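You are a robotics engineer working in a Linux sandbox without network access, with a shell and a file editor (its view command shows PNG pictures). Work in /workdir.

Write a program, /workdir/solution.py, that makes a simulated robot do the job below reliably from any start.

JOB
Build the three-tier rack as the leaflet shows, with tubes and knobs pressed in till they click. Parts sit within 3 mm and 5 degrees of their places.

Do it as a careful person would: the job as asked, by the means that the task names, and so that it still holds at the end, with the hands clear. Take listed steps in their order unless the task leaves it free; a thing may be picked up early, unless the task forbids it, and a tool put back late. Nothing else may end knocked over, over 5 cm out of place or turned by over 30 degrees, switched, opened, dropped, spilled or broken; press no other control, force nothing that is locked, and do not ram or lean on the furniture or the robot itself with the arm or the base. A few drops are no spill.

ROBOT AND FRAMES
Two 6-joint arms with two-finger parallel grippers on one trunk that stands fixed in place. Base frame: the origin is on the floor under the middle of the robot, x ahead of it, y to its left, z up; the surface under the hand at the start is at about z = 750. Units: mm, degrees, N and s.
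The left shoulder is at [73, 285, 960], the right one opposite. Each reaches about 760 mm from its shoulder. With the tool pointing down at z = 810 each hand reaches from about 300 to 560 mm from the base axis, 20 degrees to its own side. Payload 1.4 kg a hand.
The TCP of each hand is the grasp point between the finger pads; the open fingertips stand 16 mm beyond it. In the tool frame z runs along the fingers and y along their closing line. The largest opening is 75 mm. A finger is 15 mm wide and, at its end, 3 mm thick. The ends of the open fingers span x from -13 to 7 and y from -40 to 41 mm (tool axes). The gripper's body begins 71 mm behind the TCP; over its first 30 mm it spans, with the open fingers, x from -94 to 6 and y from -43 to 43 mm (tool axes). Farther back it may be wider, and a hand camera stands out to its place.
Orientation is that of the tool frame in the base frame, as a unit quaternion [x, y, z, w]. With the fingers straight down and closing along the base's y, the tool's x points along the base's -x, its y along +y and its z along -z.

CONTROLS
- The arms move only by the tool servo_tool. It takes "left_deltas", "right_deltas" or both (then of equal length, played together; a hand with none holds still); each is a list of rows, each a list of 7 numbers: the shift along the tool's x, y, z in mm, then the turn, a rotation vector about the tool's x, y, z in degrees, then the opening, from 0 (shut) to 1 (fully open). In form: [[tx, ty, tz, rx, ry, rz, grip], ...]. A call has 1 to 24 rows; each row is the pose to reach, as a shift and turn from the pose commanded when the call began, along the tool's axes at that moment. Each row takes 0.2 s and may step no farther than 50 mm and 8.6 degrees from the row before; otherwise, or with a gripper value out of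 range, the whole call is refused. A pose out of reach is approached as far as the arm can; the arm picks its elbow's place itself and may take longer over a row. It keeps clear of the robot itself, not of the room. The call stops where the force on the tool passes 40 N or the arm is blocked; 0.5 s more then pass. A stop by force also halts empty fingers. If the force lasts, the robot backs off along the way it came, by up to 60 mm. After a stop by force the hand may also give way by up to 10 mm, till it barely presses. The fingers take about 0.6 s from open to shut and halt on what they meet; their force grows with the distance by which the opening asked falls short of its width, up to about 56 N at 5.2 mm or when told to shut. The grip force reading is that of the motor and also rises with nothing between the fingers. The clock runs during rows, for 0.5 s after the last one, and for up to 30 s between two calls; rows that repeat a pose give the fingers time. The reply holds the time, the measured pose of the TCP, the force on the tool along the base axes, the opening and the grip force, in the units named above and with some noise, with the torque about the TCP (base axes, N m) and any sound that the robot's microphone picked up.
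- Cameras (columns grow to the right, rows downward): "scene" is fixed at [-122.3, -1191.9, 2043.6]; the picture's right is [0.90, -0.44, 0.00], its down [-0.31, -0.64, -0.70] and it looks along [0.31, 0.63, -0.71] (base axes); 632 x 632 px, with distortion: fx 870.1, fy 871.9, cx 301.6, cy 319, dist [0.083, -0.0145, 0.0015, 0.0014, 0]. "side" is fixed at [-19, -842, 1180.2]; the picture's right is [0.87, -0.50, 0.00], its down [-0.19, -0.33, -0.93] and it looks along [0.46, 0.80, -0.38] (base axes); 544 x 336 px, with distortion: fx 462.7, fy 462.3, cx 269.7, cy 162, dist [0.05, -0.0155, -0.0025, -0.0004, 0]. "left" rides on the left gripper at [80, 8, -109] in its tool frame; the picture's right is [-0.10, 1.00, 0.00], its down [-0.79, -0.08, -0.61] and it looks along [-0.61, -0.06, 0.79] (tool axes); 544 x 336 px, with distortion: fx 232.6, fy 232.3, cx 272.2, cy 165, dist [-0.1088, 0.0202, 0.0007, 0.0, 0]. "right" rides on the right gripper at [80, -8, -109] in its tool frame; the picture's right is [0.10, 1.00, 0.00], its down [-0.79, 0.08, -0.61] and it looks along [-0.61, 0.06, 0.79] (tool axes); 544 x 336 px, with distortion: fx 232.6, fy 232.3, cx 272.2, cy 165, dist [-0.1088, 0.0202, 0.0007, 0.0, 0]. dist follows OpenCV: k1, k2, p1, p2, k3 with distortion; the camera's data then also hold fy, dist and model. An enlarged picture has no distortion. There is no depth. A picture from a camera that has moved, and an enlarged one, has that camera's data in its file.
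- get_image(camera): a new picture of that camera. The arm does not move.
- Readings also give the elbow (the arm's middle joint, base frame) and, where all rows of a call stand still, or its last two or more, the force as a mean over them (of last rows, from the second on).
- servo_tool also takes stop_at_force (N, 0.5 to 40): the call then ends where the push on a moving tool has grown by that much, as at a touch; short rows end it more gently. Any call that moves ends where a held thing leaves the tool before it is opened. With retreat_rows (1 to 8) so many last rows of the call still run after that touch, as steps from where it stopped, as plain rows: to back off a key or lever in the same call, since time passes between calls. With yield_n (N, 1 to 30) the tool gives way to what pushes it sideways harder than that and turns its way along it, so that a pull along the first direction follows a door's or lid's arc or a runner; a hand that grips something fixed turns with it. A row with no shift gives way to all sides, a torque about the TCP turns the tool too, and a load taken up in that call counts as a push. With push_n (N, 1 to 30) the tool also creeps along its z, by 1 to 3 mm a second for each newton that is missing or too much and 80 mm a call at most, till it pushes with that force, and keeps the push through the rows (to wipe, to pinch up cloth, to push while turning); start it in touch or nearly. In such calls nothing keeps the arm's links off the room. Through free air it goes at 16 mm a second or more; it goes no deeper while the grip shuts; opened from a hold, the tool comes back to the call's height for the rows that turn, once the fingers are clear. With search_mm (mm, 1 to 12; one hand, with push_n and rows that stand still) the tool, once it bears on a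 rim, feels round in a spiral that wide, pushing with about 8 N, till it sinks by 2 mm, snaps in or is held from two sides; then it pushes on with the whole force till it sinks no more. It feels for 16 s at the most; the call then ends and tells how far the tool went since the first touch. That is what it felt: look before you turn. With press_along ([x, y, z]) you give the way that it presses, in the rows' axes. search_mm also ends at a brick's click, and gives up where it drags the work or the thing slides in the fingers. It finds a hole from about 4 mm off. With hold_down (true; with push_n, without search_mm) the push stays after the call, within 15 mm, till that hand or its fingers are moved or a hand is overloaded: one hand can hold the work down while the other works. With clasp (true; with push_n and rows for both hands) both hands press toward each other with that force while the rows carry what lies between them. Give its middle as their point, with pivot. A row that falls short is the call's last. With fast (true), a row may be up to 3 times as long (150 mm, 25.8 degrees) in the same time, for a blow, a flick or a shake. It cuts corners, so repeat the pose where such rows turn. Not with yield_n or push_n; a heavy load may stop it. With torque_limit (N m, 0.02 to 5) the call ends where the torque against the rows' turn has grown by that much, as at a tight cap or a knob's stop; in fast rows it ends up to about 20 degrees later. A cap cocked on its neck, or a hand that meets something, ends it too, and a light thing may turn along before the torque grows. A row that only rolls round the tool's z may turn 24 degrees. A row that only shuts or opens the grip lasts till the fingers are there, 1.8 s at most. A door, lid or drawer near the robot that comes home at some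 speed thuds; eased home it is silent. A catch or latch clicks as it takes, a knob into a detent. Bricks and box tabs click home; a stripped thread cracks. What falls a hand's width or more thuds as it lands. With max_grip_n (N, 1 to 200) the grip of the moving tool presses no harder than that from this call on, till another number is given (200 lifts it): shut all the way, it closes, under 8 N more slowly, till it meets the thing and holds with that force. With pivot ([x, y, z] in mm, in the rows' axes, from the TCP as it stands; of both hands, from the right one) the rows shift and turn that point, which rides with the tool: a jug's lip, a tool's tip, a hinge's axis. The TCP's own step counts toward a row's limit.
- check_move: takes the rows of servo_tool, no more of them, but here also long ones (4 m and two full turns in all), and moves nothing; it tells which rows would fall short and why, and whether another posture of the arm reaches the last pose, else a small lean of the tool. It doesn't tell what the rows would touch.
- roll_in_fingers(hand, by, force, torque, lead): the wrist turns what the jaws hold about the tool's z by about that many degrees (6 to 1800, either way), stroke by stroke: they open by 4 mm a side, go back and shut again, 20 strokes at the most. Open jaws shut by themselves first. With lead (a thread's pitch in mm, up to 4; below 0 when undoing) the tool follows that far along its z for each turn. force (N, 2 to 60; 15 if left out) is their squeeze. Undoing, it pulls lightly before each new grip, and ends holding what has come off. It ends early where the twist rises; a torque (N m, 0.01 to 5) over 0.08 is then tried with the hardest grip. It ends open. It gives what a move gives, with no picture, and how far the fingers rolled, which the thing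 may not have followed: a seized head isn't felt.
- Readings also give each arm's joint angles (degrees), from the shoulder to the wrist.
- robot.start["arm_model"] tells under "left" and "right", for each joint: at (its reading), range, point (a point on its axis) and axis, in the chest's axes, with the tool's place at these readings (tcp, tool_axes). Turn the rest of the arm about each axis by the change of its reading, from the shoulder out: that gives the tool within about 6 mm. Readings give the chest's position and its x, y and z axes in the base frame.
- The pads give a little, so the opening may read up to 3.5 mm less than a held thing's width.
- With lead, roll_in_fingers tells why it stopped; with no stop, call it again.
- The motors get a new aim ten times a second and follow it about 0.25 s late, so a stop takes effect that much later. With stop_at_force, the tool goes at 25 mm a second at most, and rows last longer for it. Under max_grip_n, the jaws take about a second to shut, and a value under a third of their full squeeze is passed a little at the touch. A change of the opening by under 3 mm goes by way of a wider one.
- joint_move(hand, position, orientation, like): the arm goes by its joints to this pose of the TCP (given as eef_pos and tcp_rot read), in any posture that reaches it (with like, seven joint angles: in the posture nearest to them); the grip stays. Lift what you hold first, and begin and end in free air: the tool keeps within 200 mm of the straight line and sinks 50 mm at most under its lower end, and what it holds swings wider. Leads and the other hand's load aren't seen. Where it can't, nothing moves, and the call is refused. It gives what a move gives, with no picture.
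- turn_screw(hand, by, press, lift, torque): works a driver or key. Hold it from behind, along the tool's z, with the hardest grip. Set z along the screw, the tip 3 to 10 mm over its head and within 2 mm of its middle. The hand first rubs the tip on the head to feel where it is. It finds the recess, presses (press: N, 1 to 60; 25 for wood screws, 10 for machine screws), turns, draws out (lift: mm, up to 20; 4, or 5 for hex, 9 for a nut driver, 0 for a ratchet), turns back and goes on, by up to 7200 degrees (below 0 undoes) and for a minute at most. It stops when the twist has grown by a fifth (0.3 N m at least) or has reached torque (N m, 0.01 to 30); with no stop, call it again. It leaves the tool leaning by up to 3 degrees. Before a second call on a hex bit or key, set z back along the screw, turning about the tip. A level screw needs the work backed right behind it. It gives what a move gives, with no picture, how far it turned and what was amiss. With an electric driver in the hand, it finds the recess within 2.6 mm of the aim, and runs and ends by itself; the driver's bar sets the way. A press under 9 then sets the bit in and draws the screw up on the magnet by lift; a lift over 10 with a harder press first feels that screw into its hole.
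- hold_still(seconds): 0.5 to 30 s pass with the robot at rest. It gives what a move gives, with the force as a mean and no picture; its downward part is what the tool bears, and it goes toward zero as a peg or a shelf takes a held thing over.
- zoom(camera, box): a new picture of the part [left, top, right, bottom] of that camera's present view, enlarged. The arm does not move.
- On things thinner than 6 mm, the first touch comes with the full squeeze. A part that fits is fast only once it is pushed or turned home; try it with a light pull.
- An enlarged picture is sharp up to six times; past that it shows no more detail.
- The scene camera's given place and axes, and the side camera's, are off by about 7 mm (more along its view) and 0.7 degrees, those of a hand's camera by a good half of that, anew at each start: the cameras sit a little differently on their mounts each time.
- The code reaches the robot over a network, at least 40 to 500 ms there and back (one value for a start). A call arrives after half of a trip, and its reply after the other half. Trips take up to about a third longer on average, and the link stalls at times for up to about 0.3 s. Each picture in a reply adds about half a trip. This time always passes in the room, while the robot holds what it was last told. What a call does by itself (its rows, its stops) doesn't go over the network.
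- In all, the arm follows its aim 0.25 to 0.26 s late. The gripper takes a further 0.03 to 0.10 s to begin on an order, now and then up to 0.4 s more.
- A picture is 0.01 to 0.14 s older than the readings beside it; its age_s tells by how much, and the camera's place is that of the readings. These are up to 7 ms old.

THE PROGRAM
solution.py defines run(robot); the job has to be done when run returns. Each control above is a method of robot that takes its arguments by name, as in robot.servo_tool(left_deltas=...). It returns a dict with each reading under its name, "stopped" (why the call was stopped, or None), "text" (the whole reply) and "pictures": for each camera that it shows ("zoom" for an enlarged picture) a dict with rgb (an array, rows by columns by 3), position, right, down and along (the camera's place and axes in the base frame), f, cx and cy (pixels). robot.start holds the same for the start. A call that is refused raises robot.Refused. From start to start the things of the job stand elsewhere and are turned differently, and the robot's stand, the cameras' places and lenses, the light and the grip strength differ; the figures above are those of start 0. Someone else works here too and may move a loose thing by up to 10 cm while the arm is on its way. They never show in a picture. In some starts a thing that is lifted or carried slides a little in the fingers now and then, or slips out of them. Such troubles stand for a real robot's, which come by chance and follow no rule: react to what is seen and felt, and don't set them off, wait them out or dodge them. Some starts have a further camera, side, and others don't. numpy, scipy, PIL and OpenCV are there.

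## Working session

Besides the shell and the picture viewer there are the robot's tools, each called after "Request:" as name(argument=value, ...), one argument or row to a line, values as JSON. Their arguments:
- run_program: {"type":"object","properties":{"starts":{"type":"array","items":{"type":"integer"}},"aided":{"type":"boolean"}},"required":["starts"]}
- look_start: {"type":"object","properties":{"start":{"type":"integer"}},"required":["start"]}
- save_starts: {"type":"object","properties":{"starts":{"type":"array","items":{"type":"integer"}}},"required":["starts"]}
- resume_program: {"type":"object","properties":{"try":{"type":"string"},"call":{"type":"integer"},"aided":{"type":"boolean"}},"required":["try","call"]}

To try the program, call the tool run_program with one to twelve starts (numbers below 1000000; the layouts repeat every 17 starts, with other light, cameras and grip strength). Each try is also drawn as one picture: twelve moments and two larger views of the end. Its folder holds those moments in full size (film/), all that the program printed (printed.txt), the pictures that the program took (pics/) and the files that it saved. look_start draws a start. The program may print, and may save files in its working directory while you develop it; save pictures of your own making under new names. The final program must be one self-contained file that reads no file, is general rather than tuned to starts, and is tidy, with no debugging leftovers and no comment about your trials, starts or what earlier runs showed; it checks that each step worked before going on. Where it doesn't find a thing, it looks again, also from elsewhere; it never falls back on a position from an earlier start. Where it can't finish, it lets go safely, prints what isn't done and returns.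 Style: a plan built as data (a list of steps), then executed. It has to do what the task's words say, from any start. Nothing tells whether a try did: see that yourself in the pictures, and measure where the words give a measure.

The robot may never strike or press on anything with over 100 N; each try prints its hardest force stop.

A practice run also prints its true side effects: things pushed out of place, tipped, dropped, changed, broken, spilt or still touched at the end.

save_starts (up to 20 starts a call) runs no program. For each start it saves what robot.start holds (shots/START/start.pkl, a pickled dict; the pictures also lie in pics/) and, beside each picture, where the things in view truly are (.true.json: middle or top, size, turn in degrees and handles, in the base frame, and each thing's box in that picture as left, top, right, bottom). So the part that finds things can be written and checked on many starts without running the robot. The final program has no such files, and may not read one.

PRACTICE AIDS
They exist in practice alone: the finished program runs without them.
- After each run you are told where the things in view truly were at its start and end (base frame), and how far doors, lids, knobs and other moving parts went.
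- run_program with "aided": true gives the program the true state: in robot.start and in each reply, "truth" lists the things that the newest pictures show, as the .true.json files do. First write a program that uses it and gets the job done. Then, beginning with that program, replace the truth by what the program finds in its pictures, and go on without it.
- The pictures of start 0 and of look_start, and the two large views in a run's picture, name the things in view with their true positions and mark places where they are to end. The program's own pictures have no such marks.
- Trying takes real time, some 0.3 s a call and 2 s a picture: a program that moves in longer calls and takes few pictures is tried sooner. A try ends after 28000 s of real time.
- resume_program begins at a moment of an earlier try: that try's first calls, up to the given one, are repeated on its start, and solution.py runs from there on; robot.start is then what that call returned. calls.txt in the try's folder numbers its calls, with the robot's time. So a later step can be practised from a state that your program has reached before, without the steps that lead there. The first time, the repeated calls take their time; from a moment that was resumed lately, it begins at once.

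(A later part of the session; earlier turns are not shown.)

```bash
cd /workdir; cat src/g_bench.py
```

```text
# ---------------------------------------------------------------- the bench: what stands where, and looking for it

LOOSE_DRIFT = spread(2, 2, 1, 0.3, 0.3, 1.2)
RACK_DRIFT = spread(1.5, 1.5, 0.4, 0.15, 0.15, 0.8)
HELD_DRIFT = spread(1.5, 0.3, 1.5, 0.5, 1.2, 0.5)
SEATED_DOUBT = spread(0.4, 0.4, 0.4, 0.3, 0.3, 0.3)
SURVEY = [(8, 260, 985, -4), (52, 240, 985, -4), (36, 420, 985, 9), (-4, 420, 985, 12), (-36, 340, 985, 2),
          (-35, 180, 985, -8)]   # inward, out, height, lean
PARKED = (-15, 240, 1000, 25)
BENCH, MAP_CELL = ((160, 730), (-560, 720)), 5
GOOD_FIT, FAIR_FIT, SURE_FIT = 0.48, 0.53, 0.63
WIDER_SEARCHES = [(1, 1, 0), (11, 0, 0), (11, 0, 7), (11, 0, -7), (11, 1, 0), (11, 0, 15), (11, 0, -15), (11, 2, 0),
                  (11, 0, 25), (11, 0, -25)]   # added drift, rank of the match to start from, turn

Rating = namedtuple("Rating", "merit quality states")   # of a fit; the merit is less the farther it is from what was expected


class Part(Node):
    """A part that is loose, held by a hand, or seated on a tray."""

    def __init__(self, kind, pose):
        self.kind, self.shape = kind, kind.shape
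        self.set_loose(pose)
        self.doubtful = bool(self.fall)     # it has yet to be examined

    def set_loose(self, pose):
        kind = self.kind
        self.pose, self.parent, self.seat = pose, None, None
        self.fall = kind.fall_of(pose)
        self.cov = spread(7, 7, 5, 14, 14, 10) if self.fall else spread(7, 7, kind.ground[1], kind.wobble, kind.wobble, 5)
        self.drift, self.lay = LOOSE_DRIFT, pose

    def set_held(self, hand, pose):
        """In the fingers it can slide and turn about the grasp point."""
        lever = np.eye(6)
        lever[:3, 3:] = np.cross(np.eye(3), pose[:3, 3]).T * RAD
        self.lay, self.pose, self.parent, self.seat = self.world(), pose, hand, None
        self.drift = lever @ HELD_DRIFT @ lever.T
        self.cov = 3 * self.drift

    def set_seated(self, goal):
        self.pose, self.parent, self.seat = goal.pose, goal.tray, goal
        self.cov, self.drift = SEATED_DOUBT, 0.0

    def swivel(self, angle):
        """Turn it about the fingers' closing line if it is held, or else about the vertical."""
        self.pose = ry(angle) @ self.pose if self.parent else nudge(self.pose, [0, 0, 0, 0, 0, angle])

    def attitude(self):
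        """The very way in which a fallen part lies, or lay before it was taken."""
        return self.fall._replace(pose=laid(self.shape, self.lay if self.parent else self.pose))

    def in_block(self):
        return self.kind is TUBE and self.parent is None and self.fall is None

    def middle(self):
        return apply(self.world(), self.shape.middle)

    def corners(self, margin=0.0):
        corners = self.shape.bounds.corners
        return apply(self.world(), corners + margin * np.sign(corners - self.shape.middle))

    def bottom(self):
        return apply(self.world(), self.shape.corners)[:, 2].min()

    @property
    def sunk_to(self):
        """A tube that stands loose has its stub hidden in the block."""
        return self.pose[2, 3] - 1 if self.in_block() else -math.inf


def grid(xs, ys, cell, heights):
    return np.array(np.meshgrid(np.arange(*xs, cell), np.arange(*ys, cell), heights), float).reshape(3, -1).T


class Bench:
    def __init__(self, robot):
        self.arms = [Arm(robot, "left"), Arm(robot, "right")]
        self.parts, self.lost, self.phantoms, self.may_lie = [], [], [], {KNOB}
        self.fixtures, self.space, self.block = np.zeros((0, 3)), None, None
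        self.floor = TABLE + 115    # nothing is known below this till the bench has been surveyed
        self.furniture, self.furniture_known = furniture(box((470, 540), (-355, -145))), False

    def other(self, arm):
        return self.arms[arm is self.arms[0]]

    def room(self, without=(), bystander=None):
        clouds = [apply(p.world(), p.shape.cloud) for p in self.parts if p not in without]
        spheres = bystander and np.vstack(arm_spheres(bystander.side, bystander.q))
        return Room(np.vstack([self.fixtures, *clouds]), self.floor, self.furniture, spheres)

    # ---- getting about

    def travel(self, arm, goal):
        """Go to a posture by a clear way; the other arm is sent aside if it is in the way."""
        arm.forget_look()
        load, opening = arm.load(), arm.opening if arm.held else max(arm.opening, arm.grip)
        for last_try in (False, True):
            room = self.room([arm.held], self.other(arm))
            in_the_way = Room(room.cloud[:0], 0, [], room.bystander).clearance(arm, goal, opening, load) < 10
            way = None if in_the_way and not last_try else room.route(arm, goal, opening, load)
            if way:
                return arm.follow(way, 30 if arm.held else 42)
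            if last_try or norm(goal - posture(arm.side, *PARKED)) < 1:
                raise Trouble(f"there is no clear way for the {arm.name} hand")
            self.park(self.other(arm))

    def park(self, arm):
        goal = posture(arm.side, *PARKED)
        if np.abs(goal - arm.aim).max() > 1:
            self.travel(arm, goal)

    # ---- looking

    def view(self, arm, points=None):
        picture = arm.photograph(points)
        grippers = arm.solids()[:5] + self.other(arm).solids()
        view = View(picture, arm.hand, arm.mount, grippers, None if points is None else arm.balance)
        if points is None:
            arm.balance = (arm.balance[0] if arm.balance else view.cast, view.grey)
        return view

    def fit(self, views, *groups, helpers=(), least=GOOD_FIT, wide=True):
        """Fit groups of parts to the views, and say whether each group is recognised.

        Unless they are plainly where they were expected, the best of several wider searches counts.
        """
        parts = [*itertools.chain(*groups), *helpers]
        movers = list(dict.fromkeys(part.lineage()[-1] if part.seat else part for part in parts))
        first = Fit(views, parts, self.parts)

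        def rate(fit):
            quality = min(fit.quality(*group) for group in groups)
            return Rating(quality - np.clip(0.012 * (first.surprise() - 4), 0, 0.1), quality, snapshot(fit.nodes))

        best = rate(first)
        if best.quality > max(least, SURE_FIT) and first.surprise() < 4:
            return True
        for widen, rank, turn in WIDER_SEARCHES if wide else ():
            restore(first.before)
            for mover in movers:
                mover.cov = mover.cov + widen * mover.drift
            movers[0].swivel(turn)
            rating = rate(Fit(views, parts, self.parts, rank))
            if rating.merit > best.merit + 0.02:
                best = rating
            elif best.quality > SURE_FIT and rating.merit > best.merit - 0.02:
                break
        restore(best.states if best.quality > least else first.before)
        return best.quality > least

    def fit_afresh(self, views, part, poses, others=()):
        """Fit a loose part starting from each of these poses, and keep the best outcome. Gives its quality."""
        hands, results = snapshot(view.hand for view in views), []
        for pose in poses:
            part.set_loose(pose)
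            fit = Fit(views, [part], [*self.parts, *others])
            results.append((fit.quality(part) * (fit.shown(part) > 0.55), part.pose))
            restore(hands)
        quality, pose = max(results, key=lambda result: result[0])
        part.set_loose(pose)
        return quality

    def discover(self, arm, view, kind, postures, places, count):
        """New parts of a kind in a whole view, each confirmed in an enlarged picture."""
        def convincing(view, part, turns, least):
            quality = self.fit_afresh([view], part, [part.pose @ turn for turn in turns], found)
            return quality > least and colour_share(view, part) > 0.4 and self.plausible(part, found)

        found = []
        for _, pose in sightings(view, kind, postures, places, 2 * count + 6):
            part = Part(kind, pose)
            if len(found) < count and self.plausible(part, found) and convincing(view, part, [np.eye(4)], 0.25):
                if convincing(self.view(arm, part.corners(14)), part, kind.lookalikes, kind.convincing):
                    found.append(part)
        return found

    def examine(self, part):
        """Settle from several sides how a fallen part lies; seen end-on it looks much the same either way round."""
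        kind, middle, views = part.kind, part.middle(), []
        part.doubtful = False
        for arm in self.arms:
            for q in self.varied_postures(arm, middle, 2):
                self.travel(arm, q)
                views.append(self.view(arm, part.corners(18)).kept())
        poses = [move(*middle - apply(pose, part.shape.middle)) @ pose
                 for fall in [None, *kind.falls] for pose in kind.postures(30, fall)]
        if views and (self.fit_afresh(views, part, poses) < FAIR_FIT or not self.on_bench(part)):
            self.lose(part)
            self.phantoms.append(part)
        part.cov = LOOSE_DRIFT

    def plausible(self, part, others):
        """Whether a part can be there: on the bench, not in the place of another, and not where one was felt for in vain."""
        def coincides(other):
            apart = 28 if other.kind is part.kind else min(0.9 * other.shape.radius, part.shape.radius, 30)
            return norm(other.middle() - part.middle()) < apart

        grounded = -9 < part.bottom() - TABLE < 30 or not all(arm.calibrated for arm in self.arms)
        in_vain = sum(coincides(p) for p in self.phantoms if p.kind is part.kind and p.fall is part.fall)
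        return grounded and self.on_bench(part) and in_vain < 2 and not any(map(coincides, self.parts + others))

    def on_bench(self, part):
        """The block of tubes shows where the table's edge and the furniture are, and where alone tubes stand."""
        if self.furniture_known and min(solid_gap(solid, part.middle()[None]) for solid in self.furniture) < 0:
            return False
        ray = np.zeros(2) if self.block is None else (part.middle() - self.block)[:2]
        return norm(ray) < 170 if part.in_block() else ray[0] > -310

    def missing(self, kind):
        return kind.count - sum(part.kind is kind for part in self.parts)

    def scan(self, arm, kinds, around=None, thorough=True):
        """Take one whole picture and note the parts in it that are still missing; if thorough, fallen ones too."""
        view = self.view(arm)
        centre, reach = (view.pose()[:2, 3], 400) if around is None else (around[:2], 140)
        for kind, lying in itertools.product(kinds, (False, True)):
            if self.missing(kind) and (not lying or thorough and kind in self.may_lie and kind.falls):
                step, places = int(np.clip(600 / kind.shape.radius, 6, 15)), grid(*BENCH, kind.cell, TABLE + kind.ground[0])
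                postures = [pose for fall in (kind.falls if lying else [None]) for pose in kind.postures(step, fall)]
                places = places[norm(places[:, :2] - centre) < reach]
                self.parts += self.discover(arm, view, kind, postures, places, self.missing(kind))
        return view.kept()

    def tour(self, arms, turn=0):
        """Take each arm through the survey postures, turned by so many degrees; yields the arm at each."""
        for arm in arms:
            for inward, out, height, lean in SURVEY:
                choices = [posture(arm.side, inward + turn, out - back, height + rise, lean + rise / 4)
                           for rise in (0, 50, 100) for back in (0, 30, 60, 90)]
                clear = (q for q in choices if joint_room(q) > 1 and self.room().clearance(arm, q, FULL_OPENING) > ROOMY)
                if (q := next(clear, None)) is not None:
                    self.travel(arm, q)
                    yield arm
            self.park(arm)

    def search(self, kinds, turns=(0, -14, 14)):
        """Look about till nothing of these kinds is missing."""
        for turn in turns:
            stops = self.tour(self.arms, turn)
            while any(self.missing(kind) for kind in kinds) and (arm := next(stops, None)):
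                self.scan(arm, kinds)

    def lose(self, part):
        self.parts.remove(part)
        self.lost.append(part)
        self.may_lie.add(part.kind)

    def locate(self, arm, part):
        """Measure a loose part from where the hand is. If it has gone, look for it round about."""
        if self.fit([self.view(arm, part.corners(16))], [part], least=part.kind.convincing - 0.04):
            return part
        self.lose(part)
        before = list(self.parts)
        self.scan(arm, [part.kind], part.middle())
        found = [p for p in self.parts if p not in before]
        if not found:
            raise Trouble(f"the {part.kind.name} is not where it was")
        return found[0]

    def find_rack(self, arm, tray):
        """Look round about for one of the rack's trays, and take the whole rack to be where that is seen."""
        kind, root, expected = tray.kind, tray.lineage()[-1], tray.world()
        places = grid(*np.add.outer(expected[:2, 3], (-130, 131)), kind.cell, expected[2, 3] - kind.stand)
        for _, pose in sightings(self.view(arm), kind, kind.postures(6), places, 3):
            before = snapshot([root])
            twin = pose if pose[:3, 0] @ expected[:3, 0] > 0 else pose @ rz(180)
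            root.pose, root.cov = twin @ inv(expected) @ root.pose, spread(7, 7, 1, 0.5, 0.5, 5)
            if self.fit([self.view(arm, tray.corners(16))], [tray], least=SURE_FIT):
                return
            restore(before)

    # ---- calibration

    def calibrate(self):
        """Find each camera's place from its own fingers, and the joints' bias from views of the green tray."""
        for arm in self.arms:
            self.find_mount(arm, self.view(arm))
        self.park(self.arms[1])
        for _ in range(4):
            try:
                return self.find_bias()
            except Trouble as trouble:
                print("Calibrating again:", trouble)
                self.parts = []
        raise Trouble("the arms could not be calibrated")

    def find_mount(self, arm, view):
        fingers = Node(np.eye(4), spread(4, 4, 4, 0.3, 0.3, 0.3), parent=Node(np.eye(4), np.eye(6) * 1e-6))
        fingers.shape, fingers.sunk_to = fingers_shape(arm.opening), -math.inf
        view.hand, view.mount, view.grippers = fingers.parent, arm.nominal_mount, []
        if Fit([view], [fingers]).quality(fingers) > 0.6:
            arm.mount = inv(fingers.pose) @ arm.nominal_mount

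    def varied_postures(self, arm, target, count):
        """Postures as unlike each other as may be, from which the camera sees the target clear of the fingers."""
        heading, sight = bearing(target - arm_base(arm.side)), (arm.mount @ rx(19))[:3, 2]
        choices = []
        for turn, lean, roll, distance in itertools.product((0, -25, 25, -50, 50), (15, 0, 30), (0, -20, 20), (300, 350)):
            axes = pointing(heading + turn, lean) @ rx(roll)
            tool = move(*(target - apply(axes, arm.mount[:3, 3] + distance * sight))) @ axes
            q = inverse(arm.side, tool)
            if strain(q) < 3 and self.room().clearance(arm, q, FULL_OPENING) > ROOMY:
                choices.append(q)
        chosen = choices[:1]
        while len(chosen) < min(count, len(choices)):
            chosen.append(max(choices, key=lambda q: min(norm(q - other) for other in chosen)))
        return chosen[:1] + sorted(chosen[1:], key=lambda q: q[5])

    def find_bias(self):
        """The left arm looks first and last, which shows that the tray has stayed where it was."""
        self.scan(self.arms[0], [GREEN])
        self.search([GREEN])
        if self.missing(GREEN):
            raise Trouble("the green tray is nowhere to be seen")
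        sights = []
        for arm, share in zip([*self.arms, self.arms[0]], (slice(5), slice(6), slice(-1, None))):
            self.park(self.other(arm))
            for q in self.varied_postures(arm, self.parts[0].middle(), 6)[share]:
                self.travel(arm, q)
                if not any(a is arm for a, _, _ in sights):
                    self.find_mount(arm, self.view(arm, apply(arm.hand.pose, box((7,), (-55, 55), (-35, 25)))))
                self.parts[0].cov = spread(7, 7, 7, 2.5, 2.5, 2.5)
                tray = self.locate(arm, self.parts[0])
                sights.append((arm, arm.reading, inv(arm.hand.pose) @ tray.pose))
                misfits = self.solve_bias(sights, tray)
        if not all(arm.calibrated for arm in self.arms) or (misfits > 5).sum() > 1 or misfits[-1] > 5:
            raise Trouble("the views of the green tray disagree")

    def solve_bias(self, sights, tray):
        """Set biases and footings so that all sights agree on one tray, level on the table. Gives their misfits."""
        posts, doubt = [(*post, 0) for post in POSTS], np.r_[np.tile(np.r_[BIAS_DOUBT, FOOTING_DOUBT], 2), [100] * 6]

        def unpack(x):
            return {arm: (own[:6], move(*footing_rates(arm.side) @ own[:6]) @ nudge(base, own[6:]) @ inv(base))
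                    for arm, own in zip(self.arms, x[:24].reshape(2, 12)) for base in [move(*arm_base(arm.side))]}

        def misfits(x):
            pose, errors, result = nudge(tray.pose, x[24:]), unpack(x), []
            for arm, reading, seen in sights:
                world = errors[arm][1] @ forward(arm.side, reading + errors[arm][0]) @ seen
                twin = pose if world[:3, 0] @ pose[:3, 0] > 0 else pose @ rz(180)
                shift, turn = np.split(offset(world, twin), 2)
                result.append(np.r_[shift, 4 * turn])
            return np.array(result), apply(pose, posts)[:, 2] - TABLE - GREEN.stand

        def residuals(scaled):
            scatter, heights = misfits(scaled * doubt)
            scatter /= (1 + (norm(scatter)[:, None] / 3) ** 2) ** 0.3
            return np.r_[scatter.ravel(), np.arctan(heights / 2) * 8, scaled]

        x = least_squares(residuals, np.zeros(30), x_scale="jac", ftol=1e-4).x * doubt
        scatter = misfits(x)[0]
        tray.pose = nudge(tray.pose, x[24:])
        for arm, (bias, footing) in unpack(x).items():
            arm.aim, arm.bias, arm.footing = arm.aim + bias - arm.bias, bias, footing
            arm.calibrated = sum(a is arm for a, _, _ in sights) >= 4
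            arm.forget_look()
        return norm(scatter)

    # ---- the survey

    def survey(self):
        """Find all parts, what they stand in, and the bare table."""
        views = []
        for arm in self.tour(self.arms[::-1]):
            views.append(self.scan(arm, KINDS, thorough=False))
            self.note_block()
        self.search(KINDS, turns=(-14,))
        self.note_block()
        self.floor = TABLE + 55
        self.note_stands()
        self.map_table(views)

    def note_block(self):
        places = [part.pose[:3, 3] for part in self.parts if part.in_block()]
        if len(places) > 2:
            self.block = np.median(places, 0)
            self.parts = [part for part in self.parts if self.on_bench(part)]
        if not self.missing(TUBE):
            self.furniture, self.furniture_known = furniture([np.mean(places, 0)[:2]]), True
            self.parts = [part for part in self.parts if self.on_bench(part)]

    def note_stands(self):
        """The tubes stand in a block and each divider in a holder."""
        holder = grid((-20, 21), (-9, 10), 6, TABLE + 19)
        tops = [holder + (*part.pose[:2, 3], 0) for part in self.parts if part.kind is DIVIDER]
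        if places := [part.pose[:2, 3] for part in self.parts if part.in_block()]:
            low, high = np.min(places, 0) - (75, 20), np.max(places, 0) + 20
            tops.append(box(*np.linspace(low, high, 32).T, [TABLE + 22]))
        self.fixtures = np.vstack([self.fixtures, *tops])

    def map_table(self, views):
        """For each point of the table, the distance to the nearest one that is not bare or just under a loose part."""
        points = grid(*BENCH, MAP_CELL, TABLE)
        votes = np.zeros(len(points))
        for view in views:
            pixels = view.project(points)
            clear = view.clear_of([(part.shape.bounds, part.world()) for part in self.parts] + view.grippers)
            verdict = sample(clear * (2 * view.likeness(TABLE_COLOUR) - 1), pixels[None].astype(np.float32))[0]
            votes += verdict * view.lens.covers(pixels) * (norm(points[:, :2] - view.pose()[:2, 3]) < 400)
        for part in self.parts:
            if part.bottom() < TABLE + 5 and part.kind in (GREEN, CUP, KNOB):
                votes += 0.3 * (solid_gap(part.shape.bounds, apply(inv(part.world()), points)) < 45)
        bare = cv2.medianBlur((votes > 0.2).astype(np.uint8).reshape(-1, len(range(*BENCH[0], MAP_CELL))), 5)
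        self.space = MAP_CELL * cv2.distanceTransform(np.pad(bare, 1), cv2.DIST_L2, 5)[1:-1, 1:-1]

    def bare_around(self, points):
        """How far the bare table extends round each of these points."""
        cells = np.rint((points[..., :2] - [BENCH[0][0], BENCH[1][0]]) / MAP_CELL).astype(int)
        columns, rows = np.moveaxis(np.clip(cells, 0, np.array(self.space.shape[::-1]) - 1), -1, 0)
        return self.space[rows, columns]
```

```bash
cd /workdir; cat src/j_job.py
```

```text
# ---------------------------------------------------------------- the job

ROUNDS, TROUBLES = 16, 7    # for one step


class Builder(Bench):
    def __init__(self, robot):
        super().__init__(robot)
        self.site, self.trays, self.refusal = None, [], robot.Refused

    def loose(self, kind):
        return [part for part in self.parts if part.kind is kind and part.parent is None and part.seat is None]

    def holder(self):
        return next((arm for arm in self.arms if arm.held), None)

    # ---- deciding

    def planner(self, part, foresee=False):
        """A planner for a part on the bench as it is, or as it will be once the rack stands."""
        if not foresee:
            return Planner(part, self.room([part]))
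        room = self.room([p for p in self.parts if p is part or p.kind not in (CUP, KNOB)])
        return Planner(part, room._replace(cloud=np.vstack([room.cloud, rack_cloud(self.site, part.kind is CUP)])))

    def detour(self, planner, later, goals):
        """The best way to stand a part where it is handier, or at least elsewhere, or to turn it to where it can be righted."""
        arms, part, kind = self.arms, planner.part, planner.part.kind
        places = free_places(self, part, np.vstack([planner.room.cloud, later.room.cloud]))
        if kind is DIVIDER:
            block_is_empty = self.block is not None and not self.loose(TUBE)
            return planner.regrip(arms, places + [self.block] * block_is_empty, goals)
        if part.fall:
            upright, fall = goals if kind is TUBE else table_goals(kind, places), kind.eased(part.fall)
            righting = planner.direct(arms, upright)
            if righting is None or righting.cost > BRUSHING:
                turn = planner.detour(arms, places, planner, upright[:72], fall) or planner.elsewhere(arms, places, fall)
                if turn and (righting is None or turn.cost < BRUSHING):
                    return turn
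        if kind is TUBE:
            return None
        return (planner.detour(arms, places, later, goals) or planner.long_detour(arms, places, later, goals)
                or planner.elsewhere(arms, places))

    def choose(self, parts, seats):
        """The next move for one of these parts, into a seat or to a handier place. If there is none, they are looked for anew."""
        nearest = sorted(parts, key=lambda part: norm(part.middle() - self.site[:3, 3]))[:4]
        planners = [self.planner(part) for part in nearest]
        best = by_cost(option._replace(cost=option.cost + 2 * rank + 0.3 * order)
                       for rank, goals in enumerate(seats) for order, planner in enumerate(planners)
                       if (option := planner.direct(self.arms, goals)))
        for planner in planners:
            if best is None or best.cost > AWKWARD:
                option = self.detour(planner, planner, sum(seats, []))
                best = by_cost([best, option and option._replace(cost=option.cost + 5)])
        if best is None:
            for part in parts:
                if part.parent is None and part.kind is not GREEN:
                    self.lose(part)
            raise Trouble(f"there is no way to take a {parts[0].kind.name} to its place")
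        return best

    def at_hand(self, kind):
        """The parts of a kind to go on with: the one in hand, or else the loose ones."""
        if arm := self.holder():
            if arm.held.kind is kind:
                return [arm.held]
            self.put_away(arm)
        if not self.loose(kind):
            self.search([kind])
        for part in self.loose(kind):
            if part.doubtful:
                self.examine(part)
        if not self.loose(kind):
            self.phantoms = []
            raise Trouble(f"no {kind.name} is to be seen")
        return self.loose(kind)

    def astray(self, part):
        """Whether a loose part has ended up on the rack or in it."""
        x, y, _ = np.abs(apply(inv(self.site), part.middle()))
        return x < 115 and y < 55

    def spare_one(self, dividers):
        """All but the divider that best allows the far reach to the top tray."""
        goals, = seat_goals(DIVIDER, top_tray(self.site))
        best = by_cost(self.planner(part, foresee=True).direct(self.arms, goals) for part in dividers)
        return [part for part in dividers if best is None or part is not best.part]

    # ---- taking and letting go

    def glance(self, arm, part):
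        """Measure a part between the fingers. A divider shows only its edge there, which is too little for a wide search."""
        return self.fit([self.view(arm, part.corners(12))], [part], wide=part.kind is not DIVIDER)

    def pick(self, option):
        """Measure the part from above and take it. Says whether it was still where the option assumed."""
        arm, part, grasp = option.arm, option.part, option.grasp

        def tool(height=0.0):
            return move(z=height) @ part.world() @ grasp.pose

        def stayed(expected, shift):
            change = offset(tool(), expected)
            return norm(change[:3]) < shift and norm(change[3:]) < 7

        expected = tool()
        with arm.heading_for(expected):
            self.travel(arm, arm.joints(tool(HOVER)))
            arm.set_grip(grasp.opening)
            if self.locate(arm, part) is not part or not stayed(expected, 12):
                return False
            arm.trust_look()
            expected = tool()
            arm.slide(tool(HOVER - 15), tool(22))
            arm.settle(2.0)
            arm.slide(tool(), pace=6)
            arm.settle(1.5)
            seen = self.glance(arm, part)
            if not (stayed(expected, 5) if seen else arm.setbacks_near(expected)):
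                part.doubtful = bool(part.fall)
                arm.rise(HOVER)
                raise Trouble(f"the {part.kind.name} is not between the fingers")
            self.lift(arm, part, grasp)
        return True

    def lift(self, arm, part, grasp):
        """Shut the fingers on a part, raise it, and measure how it sits in them."""
        taken = arm.take(part, grasp)
        arm.rise(HOVER)
        if not taken:
            self.lose(part)
            self.phantoms.append(part)
            raise Trouble(f"the fingers did not close on the {part.kind.name}")
        arm.check_hold()
        self.glance(arm, part)

    def set_down(self, arm, goal, regrip=None):
        """Stand the part in hand on the table and measure it there, or take it up again at once with another grasp."""
        part = arm.held

        def tool(height):
            return move(z=height) @ goal.pose @ inv(part.pose)

        with arm.heading_for(tool(0)):
            self.travel(arm, arm.joints(tool(HOVER)))
            arm.check_hold()
            self.glance(arm, part)
            arm.slide(tool(HOVER - 15), tool(12))
            arm.settle(1.5)
            arm.slide(tool(-4), pace=4)
        arm.let_go()
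        if regrip:
            arm.slide(part.world() @ regrip.pose, pace=5)
            arm.settle(1.5)
            self.lift(arm, part, regrip)
        else:
            arm.rise(HOVER)
            self.locate(arm, part)

    def put_away(self, arm):
        """Stand the part in hand at any free place, or else lay it there."""
        part, kind, planner = arm.held, arm.held.kind, self.planner(arm.held)
        places = free_places(self, part, planner.room.cloud)
        option = planner.direct([arm], table_goals(kind, places)) or planner.direct([arm], goals_as_held(part, places))
        if option is None:
            raise Trouble(f"there is no place to put the {kind.name} down")
        self.set_down(arm, option.goal)

    def carry_out(self, option):
        """Take the part, unless it is in hand, and put it where the option says. Says whether it is now seated."""
        if option.arm.held or self.pick(option):
            if option.goal.tray:
                Fitting(self, option.arm, option.goal).run()
                return True
            self.set_down(option.arm, option.goal, option.regrip)
        return False

    # ---- the actions of the plan; each makes one move at most and says whether its step is done

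    def clear_site(self, step):
        """Move the parts of a kind out from where the rack is to stand."""
        footprint = KDTree(rack_cloud(self.site)[:, :2])
        for part in self.at_hand(step.kind):
            if part.parent or footprint.query(apply(part.world(), part.shape.cloud)[:, :2])[0].min() < 22:
                goals = sum(seat_goals(step.kind, top_tray(self.site)), [])
                option = self.detour(self.planner(part), self.planner(part, foresee=True), goals)
                if option is None:
                    raise Trouble(f"a {part.kind.name} is in the way and cannot be moved")
                return self.carry_out(option)
        return True

    def found_rack(self, step):
        """Stand the green tray level at the site."""
        tray, = self.at_hand(step.kind)
        pose = tray.world()
        turn = min(angle_between(pose[:3, 0], sign * self.site[:3, 0]) for sign in (1, -1))
        if tray.parent or norm(pose[:3, 3] - self.site[:3, 3]) > 14 or turn > 8 or angle_between(pose[:3, 2], UP) > 2.5:
            return self.carry_out(self.choose([tray], [[Goal(self.site @ twin, None) for twin in GREEN.twins()]]))
        tray.seat, tray.drift = Goal(pose, None), RACK_DRIFT
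        self.site, self.trays = pose, [tray]
        return True

    def lay_ready(self, step):
        """While there is still room, put the parts of a kind where each can go straight to its seat on the top tray."""
        seats = seat_goals(step.kind, top_tray(self.site))
        planners = {part: self.planner(part, foresee=True) for part in self.at_hand(step.kind)}
        for goals in seats[:len(planners)]:
            best = None if self.holder() else by_cost(planner.direct(self.arms, goals) for planner in planners.values())
            if best is None or best.cost > HANDY:
                option = by_cost(self.detour(self.planner(part), planner, goals) for part, planner in planners.items())
                if option and (self.holder() or option.cost < (best.cost - 2 if best else LOST_CAUSE)):
                    return self.carry_out(option)
            if best:
                del planners[best.part]
        return not self.holder()

    def fill_seat(self, step):
        """Put one more part of a kind into its seat."""
        tray = self.trays[step.tier]
        seats = seat_goals(step.kind, tray, [part for part in self.parts if part.parent is tray])
        self.site, parts = self.trays[0].world(), self.at_hand(step.kind)
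        parts = [part for part in parts if self.astray(part)] or parts
        option = self.choose(self.spare_one(parts) if step.kind is DIVIDER and len(parts) > 1 else parts, seats)
        seated = self.carry_out(option)
        if seated and step.kind in TRAYS:
            self.trays.append(option.part)
        return seated

    # ---- running the plan

    def prepare(self):
        self.calibrate()
        self.survey()
        self.site = choose_site(self, self.at_hand(GREEN)[0])

    def perform(self, step):
        """Repeat a step's action till it is done, backing off after any trouble."""
        troubles = 0
        for _ in range(ROUNDS):
            try:
                self.back_off()
                if getattr(self, step.action)(step):
                    return
            except (Trouble, self.refusal) as trouble:
                troubles += 1
                print("Starting over:", trouble)
                if troubles == TROUBLES:
                    break
        if step.needed:
            raise Trouble(f"the {step.kind.name} did not get to its place")

    def back_off(self):
        """Get the hands into free air, and look for whatever has been lost."""
        for arm in self.arms:
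            if arm.held and not arm.holds():
                self.lose(arm.held)
                arm.held = None
                arm.set_grip(arm.grasp.opening)
            if self.room([arm.held]).clearance(arm, arm.q, arm.opening, arm.load()) < 8:
                arm.relax()
                arm.rise(55)
        if self.lost and not self.holder():
            kinds, self.lost = [part.kind for part in self.lost], []
            self.search(kinds)

    def finish(self):
        """Put down whatever is still in hand, and take the hands away."""
        for _ in range(3):
            try:
                self.back_off()
                if arm := self.holder():
                    self.put_away(arm)
                for arm in self.arms:
                    self.park(arm)
                return
            except (Trouble, self.refusal) as trouble:
                print("Clearing the hands again:", trouble)


def run(robot):
    builder, to_do = Builder(robot), list(PLAN)
    try:
        builder.prepare()
        while to_do:
            builder.perform(to_do[0])
            del to_do[0]
    except (Trouble, robot.Refused) as trouble:
        print("Giving up:", trouble)
    builder.finish()
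    missing = [f"{step.kind.name} (tier {step.tier + 1})" for step in to_do if step.needed]
    print("Not in place: " + ", ".join(missing) if missing else "The rack is built.")
```

```bash
cd /workdir; cat src/d_vision.py
```

```text
# ---------------------------------------------------------------- seeing

class Node:
    """A pose relative to a parent (None is the base frame), with its uncertainty.

    drift is the uncertainty added before each look, for what may have happened since the last one.
    """

    def __init__(self, pose, cov, drift=0.0, parent=None):
        self.pose, self.cov, self.drift, self.parent = pose, cov, drift, parent

    def world(self):
        return self.parent.world() @ self.pose if self.parent else self.pose

    def lineage(self):
        return [self] + (self.parent.lineage() if self.parent else [])


def snapshot(nodes):
    return [(node, node.pose, node.cov) for node in nodes]


def restore(states):
    for node, pose, cov in states:
        node.pose, node.cov = pose, cov


def sigmoid(x):
    return 0.5 + 0.5 * np.tanh(x / 2)


class Lens:
    def __init__(self, picture):
        self.size = np.array(picture["rgb"].shape[1::-1])
        self.focal = np.array([picture["f"], picture.get("fy", picture["f"])], np.float32)
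        self.centre = np.array([picture["cx"], picture["cy"]], np.float32)
        self.distortion = picture.get("dist")

    def pixels(self, points):
        """Where points given in the camera's frame appear."""
        xy = points[..., :2] / np.maximum(points[..., 2:], 1)
        if self.distortion is not None:
            k1, k2, p1, p2 = (float(k) for k in self.distortion[:4])
            x, y = xy[..., 0], xy[..., 1]
            r2 = np.minimum(x * x + y * y, 3)
            gain = 1 + r2 * (k1 + k2 * r2) + 2 * (p1 * y + p2 * x)
            xy = np.stack([x * gain + p2 * r2, y * gain + p1 * r2], -1)
        return xy * self.focal + self.centre

    def covers(self, pixels, border=3):
        return ((pixels > border) & (pixels < self.size - 1 - border)).all(-1)


class View:
    """A picture with the hand that took it, the camera's place on that hand and the grippers in sight."""

    def __init__(self, picture, hand, mount, grippers=(), balance=None):
        self.lens, self.hand, self.mount, self.grippers = Lens(picture), hand, mount, list(grippers)
        self.image = cv2.GaussianBlur(picture["rgb"].astype(np.float32), (0, 0), 0.7)
        self.light = self.image.mean(2)
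        self.ambient = cv2.GaussianBlur(self.light, (0, 0), 6) + 20
        logs = np.log(self.image + 6)
        tint = logs[..., ::2] - logs[..., 1:2]
        self.cast, self.grey = balance or self.table_look(tint)
        self.tint, self.contours = tint - self.cast, None

    def table_look(self, tint):
        """The colour cast and the table's lightness: most of the bright and pale pixels belong to the grey table."""
        pale = tint[::3, ::3][self.light[::3, ::3] > np.median(self.light)]
        counts, a, b = np.histogram2d(*pale.T, bins=40, range=[(-0.3, 0.3)] * 2)
        i, j = np.unravel_index(cv2.GaussianBlur(counts, (0, 0), 2).argmax(), counts.shape)
        cast = np.array([a[i:i + 2].mean(), b[j:j + 2].mean()], np.float32)
        grey = self.light[(norm(tint - cast) < 0.1) & (self.light > 0.3 * np.percentile(self.light, 98))]
        return cast, np.percentile(grey if len(grey) > 500 else self.light, 65)

    def kept(self):
        """Make it stay as it is when the hand moves on."""
        self.hand, self.contours = Node(self.hand.pose, self.hand.cov), None
        return self

    def pose(self):
        return self.hand.pose @ self.mount

    def project(self, points):
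        return self.lens.pixels(apply(inv(self.pose()), points))

    def likeness(self, colour):
        """For each pixel, from 0 to 1, how much it looks like this colour."""
        match = sigmoid(6 * (1 - norm((self.tint - np.float32(colour.tint)) / np.float32(colour.leeway))))
        shade = self.light / self.grey
        return match * sigmoid((shade - colour.shade[0]) / 0.05) * sigmoid((colour.shade[1] - shade) / 0.05)

    def slopes(self, pixels, normals, reach):
        """Edge contrast along each normal, in whole pixels from -reach to reach."""
        steps = np.arange(-reach - 0.5, reach + 1, dtype=np.float32)[None, :, None]
        line = (pixels[:, None] + steps * normals[:, None]).astype(np.float32)
        across = (normals[:, None, ::-1] * [1.2, -1.2]).astype(np.float32)
        colours = sum(sample(self.image, line + k * across) for k in (-1, 0, 1)) / 3
        change = np.diff(colours, axis=1)
        shade = change.mean(2)
        tint = change - shade[..., None]
        return np.sqrt(shade ** 2 + 3 * (tint ** 2).sum(2)) / sample(self.ambient, line[:, 1:])

    def contour_maps(self):
        """For eight directions, how near each pixel is to an edge with that normal."""
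        if self.contours is None:
            dx, dy = (cv2.Sobel(self.image, -1, *order) / (8 * self.ambient[..., None]) for order in ((1, 0), (0, 1)))
            slopes = []
            for k in range(8):
                change = dx * math.cos(k * math.pi / 8) + dy * math.sin(k * math.pi / 8)
                shade = change.mean(2)
                slopes.append(np.sqrt(shade ** 2 + 3 * ((change - shade[..., None]) ** 2).sum(2)))
            knee = max(0.025, 3 * float(np.median(slopes[0])))
            clean = [np.maximum(slopes[k] - 1.3 * slopes[k - 4], 0) for k in range(8)]
            self.contours = np.array([cv2.GaussianBlur(cv2.dilate(s / (s + knee), np.ones((3, 3))), (0, 0), 1)
                                      for s in clean])
        return self.contours

    def clear_of(self, solids):
        """1 for the pixels that show none of these solids, else 0."""
        mask = np.ones(self.light.shape, np.uint8)
        for solid, pose in solids:
            corners = apply(inv(self.pose()) @ pose, solid.corners)
            outline = np.linspace(corners[:, None], corners[None], 5).reshape(-1, 3)
            outline = outline[outline[:, 2] > 0.45 * norm(outline)]
            if len(outline) > 2:
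                cv2.fillConvexPoly(mask, cv2.convexHull(self.lens.pixels(outline).astype(np.int32)), 0)
        return cv2.erode(mask, np.ones((5, 5))).astype(np.float32)


def sample(image, pixels):
    return cv2.remap(image, pixels[..., 0], pixels[..., 1], cv2.INTER_LINEAR, borderMode=cv2.BORDER_REPLICATE)


def hidden(points, eye, solids, slack=0.35):
    """Which points have one of the solids between them and the eye."""
    result = np.zeros(len(points), bool)
    rays = eye - points
    for solid, pose in solids:
        towards = apply(pose, solid.middle) - points
        share = np.clip((towards * rays).sum(1) / (rays * rays).sum(1), 0, 1)
        near = np.flatnonzero((norm(towards - share[:, None] * rays) < solid.radius + 1) & ~result)
        if len(near):
            planes = solid.planes @ inv(pose)
            height = points[near] @ planes[:, :3].T + planes[:, 3] + slack
            rate = rays[near] @ planes[:, :3].T + 1e-9
            cut = -height / rate
            result[near] = np.where(rate > 0, cut, 1).min(1) > np.where(rate < 0, cut, 0).max(1)
    return result


def solids_of(parts):
    return [(solid, pose) for part in parts for pose in [part.world()] for solid in part.shape.solids]


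def outline(shape, pose, eye):
    """The edge points that a shape doesn't hide itself, their tangents and their weights; creases often don't show."""
    points, tangents = shape.edges(apply(inv(pose), eye))
    world = apply(pose, points)
    beyond = world + 2.5 * (world - eye) / norm(world - eye)[:, None]
    covered, crease = np.split(hidden(np.vstack([world, beyond]), eye, [(solid, pose) for solid in shape.solids]), 2)
    return points[~covered], tangents[~covered], np.where(crease, 0.3, 1.0)[~covered]


class Trace:
    """The edges of one part in one view: where they should be, and the contrast around them."""

    def __init__(self, view, part, others):
        self.view, self.part = view, part
        pose, eye = part.world(), view.pose()[:3, 3]
        points, tangents, weights = outline(part.shape, pose, eye)
        world = apply(pose, points)
        keep = np.flatnonzero(world[:, 2] > part.sunk_to)
        self.whole = len(keep)
        keep = keep[view.lens.covers(view.project(world[keep]))]
        keep = keep[~hidden(world[keep], eye, others)]
        keep = keep[~hidden(world[keep], eye, view.grippers, -1.0)]
        self.points, self.tangents, self.weights = points[keep], tangents[keep], weights[keep]

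    def linearise(self, nodes):
        """Find the pixels, the normals and how far the edges move along them as each node is nudged."""
        view, pose = self.view, self.part.world()
        world = apply(pose, self.points)
        self.pixels = view.project(world)
        motion = np.stack([view.project(world + 0.1 * axis) - self.pixels for axis in np.eye(3)], 1) / 0.1
        run = np.einsum("ni,nij->nj", self.tangents @ pose[:3, :3].T, motion)
        self.normals = run[:, ::-1] * [-1, 1] / (norm(run)[:, None] + 1e-9)
        pull = np.einsum("nij,nj->ni", motion, self.normals)
        self.scale = float(np.median(norm(pull)))
        self.worth = self.weights * min(1, 50 / self.weights.sum())
        self.rows = np.zeros((len(world), 6 * len(nodes)))
        for node, sign in [(node, 1) for node in self.part.lineage()] + [(view.hand, -1)]:
            axes = node.parent.world()[:3, :3] if node.parent else np.eye(3)
            turn = np.cross(world - node.world()[:3, 3], pull) * RAD
            at = 6 * nodes.index(node)
            self.rows[:, at:at + 6] += sign * np.hstack([pull @ axes, turn @ axes])

    def measure(self, reach):
        """Note the strongest few edges along each normal."""
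        self.reach = reach
        slope = self.view.slopes(self.pixels, self.normals, reach)
        knee = max(0.012, 2.5 * float(np.percentile(slope, 35)))
        before, here, after = slope[:, :-2], slope[:, 1:-1], slope[:, 2:]
        peak = (here >= before) & (here > after)
        self.profile = np.where(peak, here ** 2 / (here ** 2 + knee ** 2), 0)
        places = np.arange(1 - reach, reach) + 0.5 * (before - after) / np.where(peak, before - 2 * here + after, -1e9)
        pull = self.profile * here ** 0.25
        strongest = np.argsort(-pull)[:, :7]
        self.places, self.strength, self.pull = (np.take_along_axis(a, strongest, 1) for a in (places, self.profile, pull))

    def match(self, expected, window):
        """The most likely edge near the expected place of each point: (place, strength)."""
        best = (self.pull * np.exp(-0.5 * ((self.places - expected[..., None]) / window) ** 2)).argmax(-1)
        rows = np.arange(len(self.points))
        return self.places[rows, best], self.strength[rows, best]

    def window(self, mm):
        return max(mm * self.scale, 0.6 + 0.5 * mm)

    def agreement(self, expected):
        """The share of the outline that lies on edges running its way, with all directions counting alike."""
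        window = self.window(0.6)
        places, strength = self.match(expected, window / 2)
        pixels = self.pixels + self.normals * expected[:, None]
        across = self.view.slopes(pixels, self.normals, 2).max(1)
        along = self.view.slopes(pixels, self.normals[:, ::-1] * [1, -1], 1).mean(1)
        found = (np.abs(places - expected) < window) & (strength > 0.4) & (across > 2.5 * along)
        direction = np.rint(np.arctan2(*self.normals.T) * 4 / math.pi).astype(int) % 4
        weights = self.weights / (np.bincount(direction, self.weights)[direction] + 6)
        return float(weights @ found / weights.sum())


def best_shift(traces, sigma, rank):
    """The shift of the whole outline that puts most of it on edges (or the runner-up, by rank)."""
    reach = traces[0].reach
    every = max(1, sum(len(t.points) for t in traces) // 160)
    normals = np.vstack([t.normals[::every] for t in traces]).astype(np.float32)
    blur = max(1.0, 0.7 * traces[0].scale)
    strength = np.vstack([(t.profile * t.weights[:, None])[::every] for t in traces])
    strength = cv2.GaussianBlur(strength, (int(3 * blur) * 2 + 1, 1), blur)
    steps = np.arange(2 - reach, reach - 1, max(1.0, 0.5 * blur), dtype=np.float32)
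    shifts = np.stack(np.meshgrid(steps, steps), -1).reshape(-1, 2)
    shifts = shifts[norm(shifts) < reach - 2]
    columns = np.rint(shifts @ normals.T).astype(int) + reach - 1
    score = strength[np.arange(len(normals)), columns].mean(1) * (1 - 0.03 * (norm(shifts) / sigma) ** 2)
    for _ in range(rank):
        score[norm(shifts - shifts[score.argmax()]) < 4 * blur] = -np.inf
    return shifts[score.argmax()]


class Fit:
    """Moves parts, what carries them and the cameras' hands till the outlines lie on the pictures' edges."""
    PASSES = (((3.0, 2.2), 1, 2), ((1.6, 1.1, 0.7), 40, 4), ((0.7, 0.5), 1, 3))    # windows, starts, rounds

    def __init__(self, views, parts, scenery=(), rank=0):
        self.views, self.parts, self.scenery = views, parts, [*parts, *(p for p in scenery if p not in parts)]
        self.nodes = list(dict.fromkeys([n for p in parts for n in p.lineage()] + [v.hand for v in views]))
        self.before, self.chance = snapshot(self.nodes), np.random.default_rng(0)
        self.prior = block_diag(*(node.cov + node.drift for node in self.nodes))
        self.information = np.linalg.inv(self.prior)
        self.trace()
        self.search(rank)
        for windows, starts, rounds in self.PASSES:
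            for _ in range(rounds):
                if self.refine(windows, starts) < 0.3 * windows[-1]:
                    break
        self.shares = {trace: trace.agreement(trace.rows @ self.step) for trace in self.traces}
        for i, node in enumerate(self.nodes):
            node.cov = self.posterior[6 * i:6 * i + 6, 6 * i:6 * i + 6]

    def trace(self):
        traces = [Trace(view, part, solids_of(p for p in self.scenery if p is not part))
                  for view in self.views for part in self.parts]
        self.traces = [trace for trace in traces if len(trace.points) >= 8]
        for trace in self.traces:
            trace.linearise(self.nodes)

    def moved(self):
        return np.concatenate([offset(node.pose, pose) for node, pose, _ in self.before])

    def solve(self, findings, moved, starts=1):
        """Least-squares steps and their covariances for findings (trace, places, weights) with a row for each start."""
        hessian, gradient = np.tile(self.information, (starts, 1, 1)), np.tile(-self.information @ moved, (starts, 1))
        for trace, places, weights in findings:
            weights = np.atleast_2d(weights * trace.worth / max(0.5, 0.35 * trace.scale) ** 2)
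            hessian += (trace.rows.T * weights[:, None]) @ trace.rows
            gradient += (weights * places) @ trace.rows
        cov = np.linalg.inv(hessian)
        return np.einsum("sij,sj->si", cov, gradient), cov

    def take(self, step):
        for node, change in zip(self.nodes, step.reshape(-1, 6)):
            node.pose = nudge(node.pose, change)

    def search(self, rank):
        """Slide each rigid group of outlines over its picture, as far as its uncertainty allows."""
        groups, findings = {}, []
        for trace in self.traces:
            groups.setdefault((trace.view, trace.part.lineage()[-1]), []).append(trace)
        for traces in groups.values():
            sigma = max(np.percentile(np.sqrt(((t.rows @ self.prior) * t.rows).sum(1)), 80) for t in traces)
            for trace in traces:
                trace.measure(int(np.clip(3 * sigma, 4, 80)) + 2)
            shift = best_shift(traces, sigma, rank)
            findings += [(t, t.normals @ shift, 0.03) for t in traces]
        self.take(self.solve(findings, self.moved())[0][0])

    def refine(self, windows, starts):
        """Draw the outlines to the edges within ever narrower windows, and keep the best of several scattered starts.

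        Gives how far they moved.
        """
        self.trace()
        moved = self.moved()
        scatter = np.linalg.cholesky(self.solve([(t, 0, 0.0006) for t in self.traces], moved)[1][0])
        steps = self.chance.normal(size=(starts, len(moved))) @ scatter.T * np.linspace(0, 1.5, starts)[:, None]
        for trace in self.traces:
            trace.measure(int(2.5 * trace.window(windows[0] + 2 * (starts > 1))) + 3)
        for mm in np.repeat(windows, 2):
            findings = []
            for trace in self.traces:
                expected, window = steps @ trace.rows.T, trace.window(mm)
                places, strength = trace.match(expected, window)
                findings.append((trace, places, strength / (1 + ((places - expected) / window) ** 2 / 2) ** 2))
            steps, cov = self.solve(findings, moved, starts)
        doubt = (((moved + steps) @ self.information) * (moved + steps)).sum(1)
        best = np.argmax(sum(weights @ trace.worth for trace, _, weights in findings) - 0.25 * doubt)
        self.step, self.posterior = steps[best], cov[best]
        self.take(self.step)
        return max([np.abs(trace.rows @ self.step).mean() / trace.scale for trace in self.traces], default=0.0)

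    def quality(self, *parts):
        """How well the outlines of these parts agree with the pictures, from 0 to 1."""
        traces = [trace for trace in self.traces if trace.part in parts]
        return sum(self.shares[t] * len(t.points) for t in traces) / (4 + sum(len(t.points) for t in traces))

    def shown(self, part):
        """The share of a part's outline that the best of the pictures shows."""
        return max([len(t.points) / t.whole for t in self.traces if t.part is part], default=0.0)

    def surprise(self):
        """By how many standard deviations the node that moved most did so."""
        moved = self.moved()
        return math.sqrt((moved * (self.information @ moved)).reshape(-1, 6).sum(1).max())


def colour_share(view, part):
    """How much of the part's area in the picture has the part's colour."""
    points = apply(part.world(), part.shape.inside)
    pixels = view.project(points)
    seen = view.lens.covers(pixels) & (points[:, 2] > part.sunk_to) & ~hidden(points, view.pose()[:3, 3], view.grippers, -1)
    if seen.sum() < 4:
        return 0.0
    return float(sample(view.likeness(part.kind.colour), pixels[seen][None].astype(np.float32)).mean())


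def sightings(view, kind, postures, places, count):
    """The best matches (score, pose) for a kind of part, tried in each posture at each place (x, y, z)."""
    shape, camera = kind.shape, view.pose()
    clear = view.clear_of(view.grippers)
    colour, contours = view.likeness(kind.colour) * clear, view.contour_maps()
    to_camera = camera[:3, :3].astype(np.float32)

    def spots(places, points):
        local = ((places - camera[:3, 3]) @ to_camera).astype(np.float32)[:, None] + (points @ to_camera).astype(np.float32)
        pixels = view.lens.pixels(local)
        x, y = np.clip(np.rint(pixels), 0, view.lens.size - 1).astype(int).transpose(2, 0, 1)
        return y, x, clear[y, x] * view.lens.covers(pixels)

    def colour_score(places, posture):
        y, x, seen = spots(places, apply(posture, shape.inside))
        return (colour[y, x] * seen).sum(1) / np.maximum(seen.sum(1), 0.7 * len(shape.inside))

    places = places[spots(places, apply(postures[0], shape.middle)[None])[2][:, 0] > 0]
    likely = np.max([colour_score(places, p) for p in postures[::max(1, len(postures) // 3)]], 0)
    order = np.argsort(-likely)[:kind.shortlist]
    places = places[order[likely[order] > 0.25]]
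    scores = np.zeros((len(places), len(postures)))
    tiles = np.unique(places[:, :2] // 120, axis=0, return_inverse=True)[1]
    for tile, (k, posture) in itertools.product(np.unique(tiles), enumerate(postures)):
        here = places[tiles == tile]
        pose = move(*here.mean(0)) @ posture
        points, tangents, weights = (a[::max(1, len(a) // 120)] for a in outline(shape, pose, camera[:3, 3]))
        run = view.project(apply(pose, points + tangents)) - view.project(apply(pose, points))
        bins = np.rint(np.arctan2(run[:, 0], -run[:, 1]) * 8 / math.pi).astype(int) % 8
        y, x, seen = spots(here, apply(posture, points))
        edges = (contours[bins, y, x] * seen) @ weights / np.maximum(seen @ weights, 0.7 * weights.sum())
        scores[tiles == tile, k] = edges * np.sqrt(colour_score(here, posture))
    found = []
    while len(found) < count and len(places) and scores.max() > 0.1:
        i, k = np.unravel_index(scores.argmax(), scores.shape)
        found.append((scores[i, k], move(*places[i]) @ postures[k]))
        close = norm(places - places[i]) < max(16, 0.3 * shape.radius)
        alike = [norm(offset(posture, postures[k])[3:]) < 25 for posture in postures]
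        scores[np.ix_(close, alike)] = 0
    return found
```

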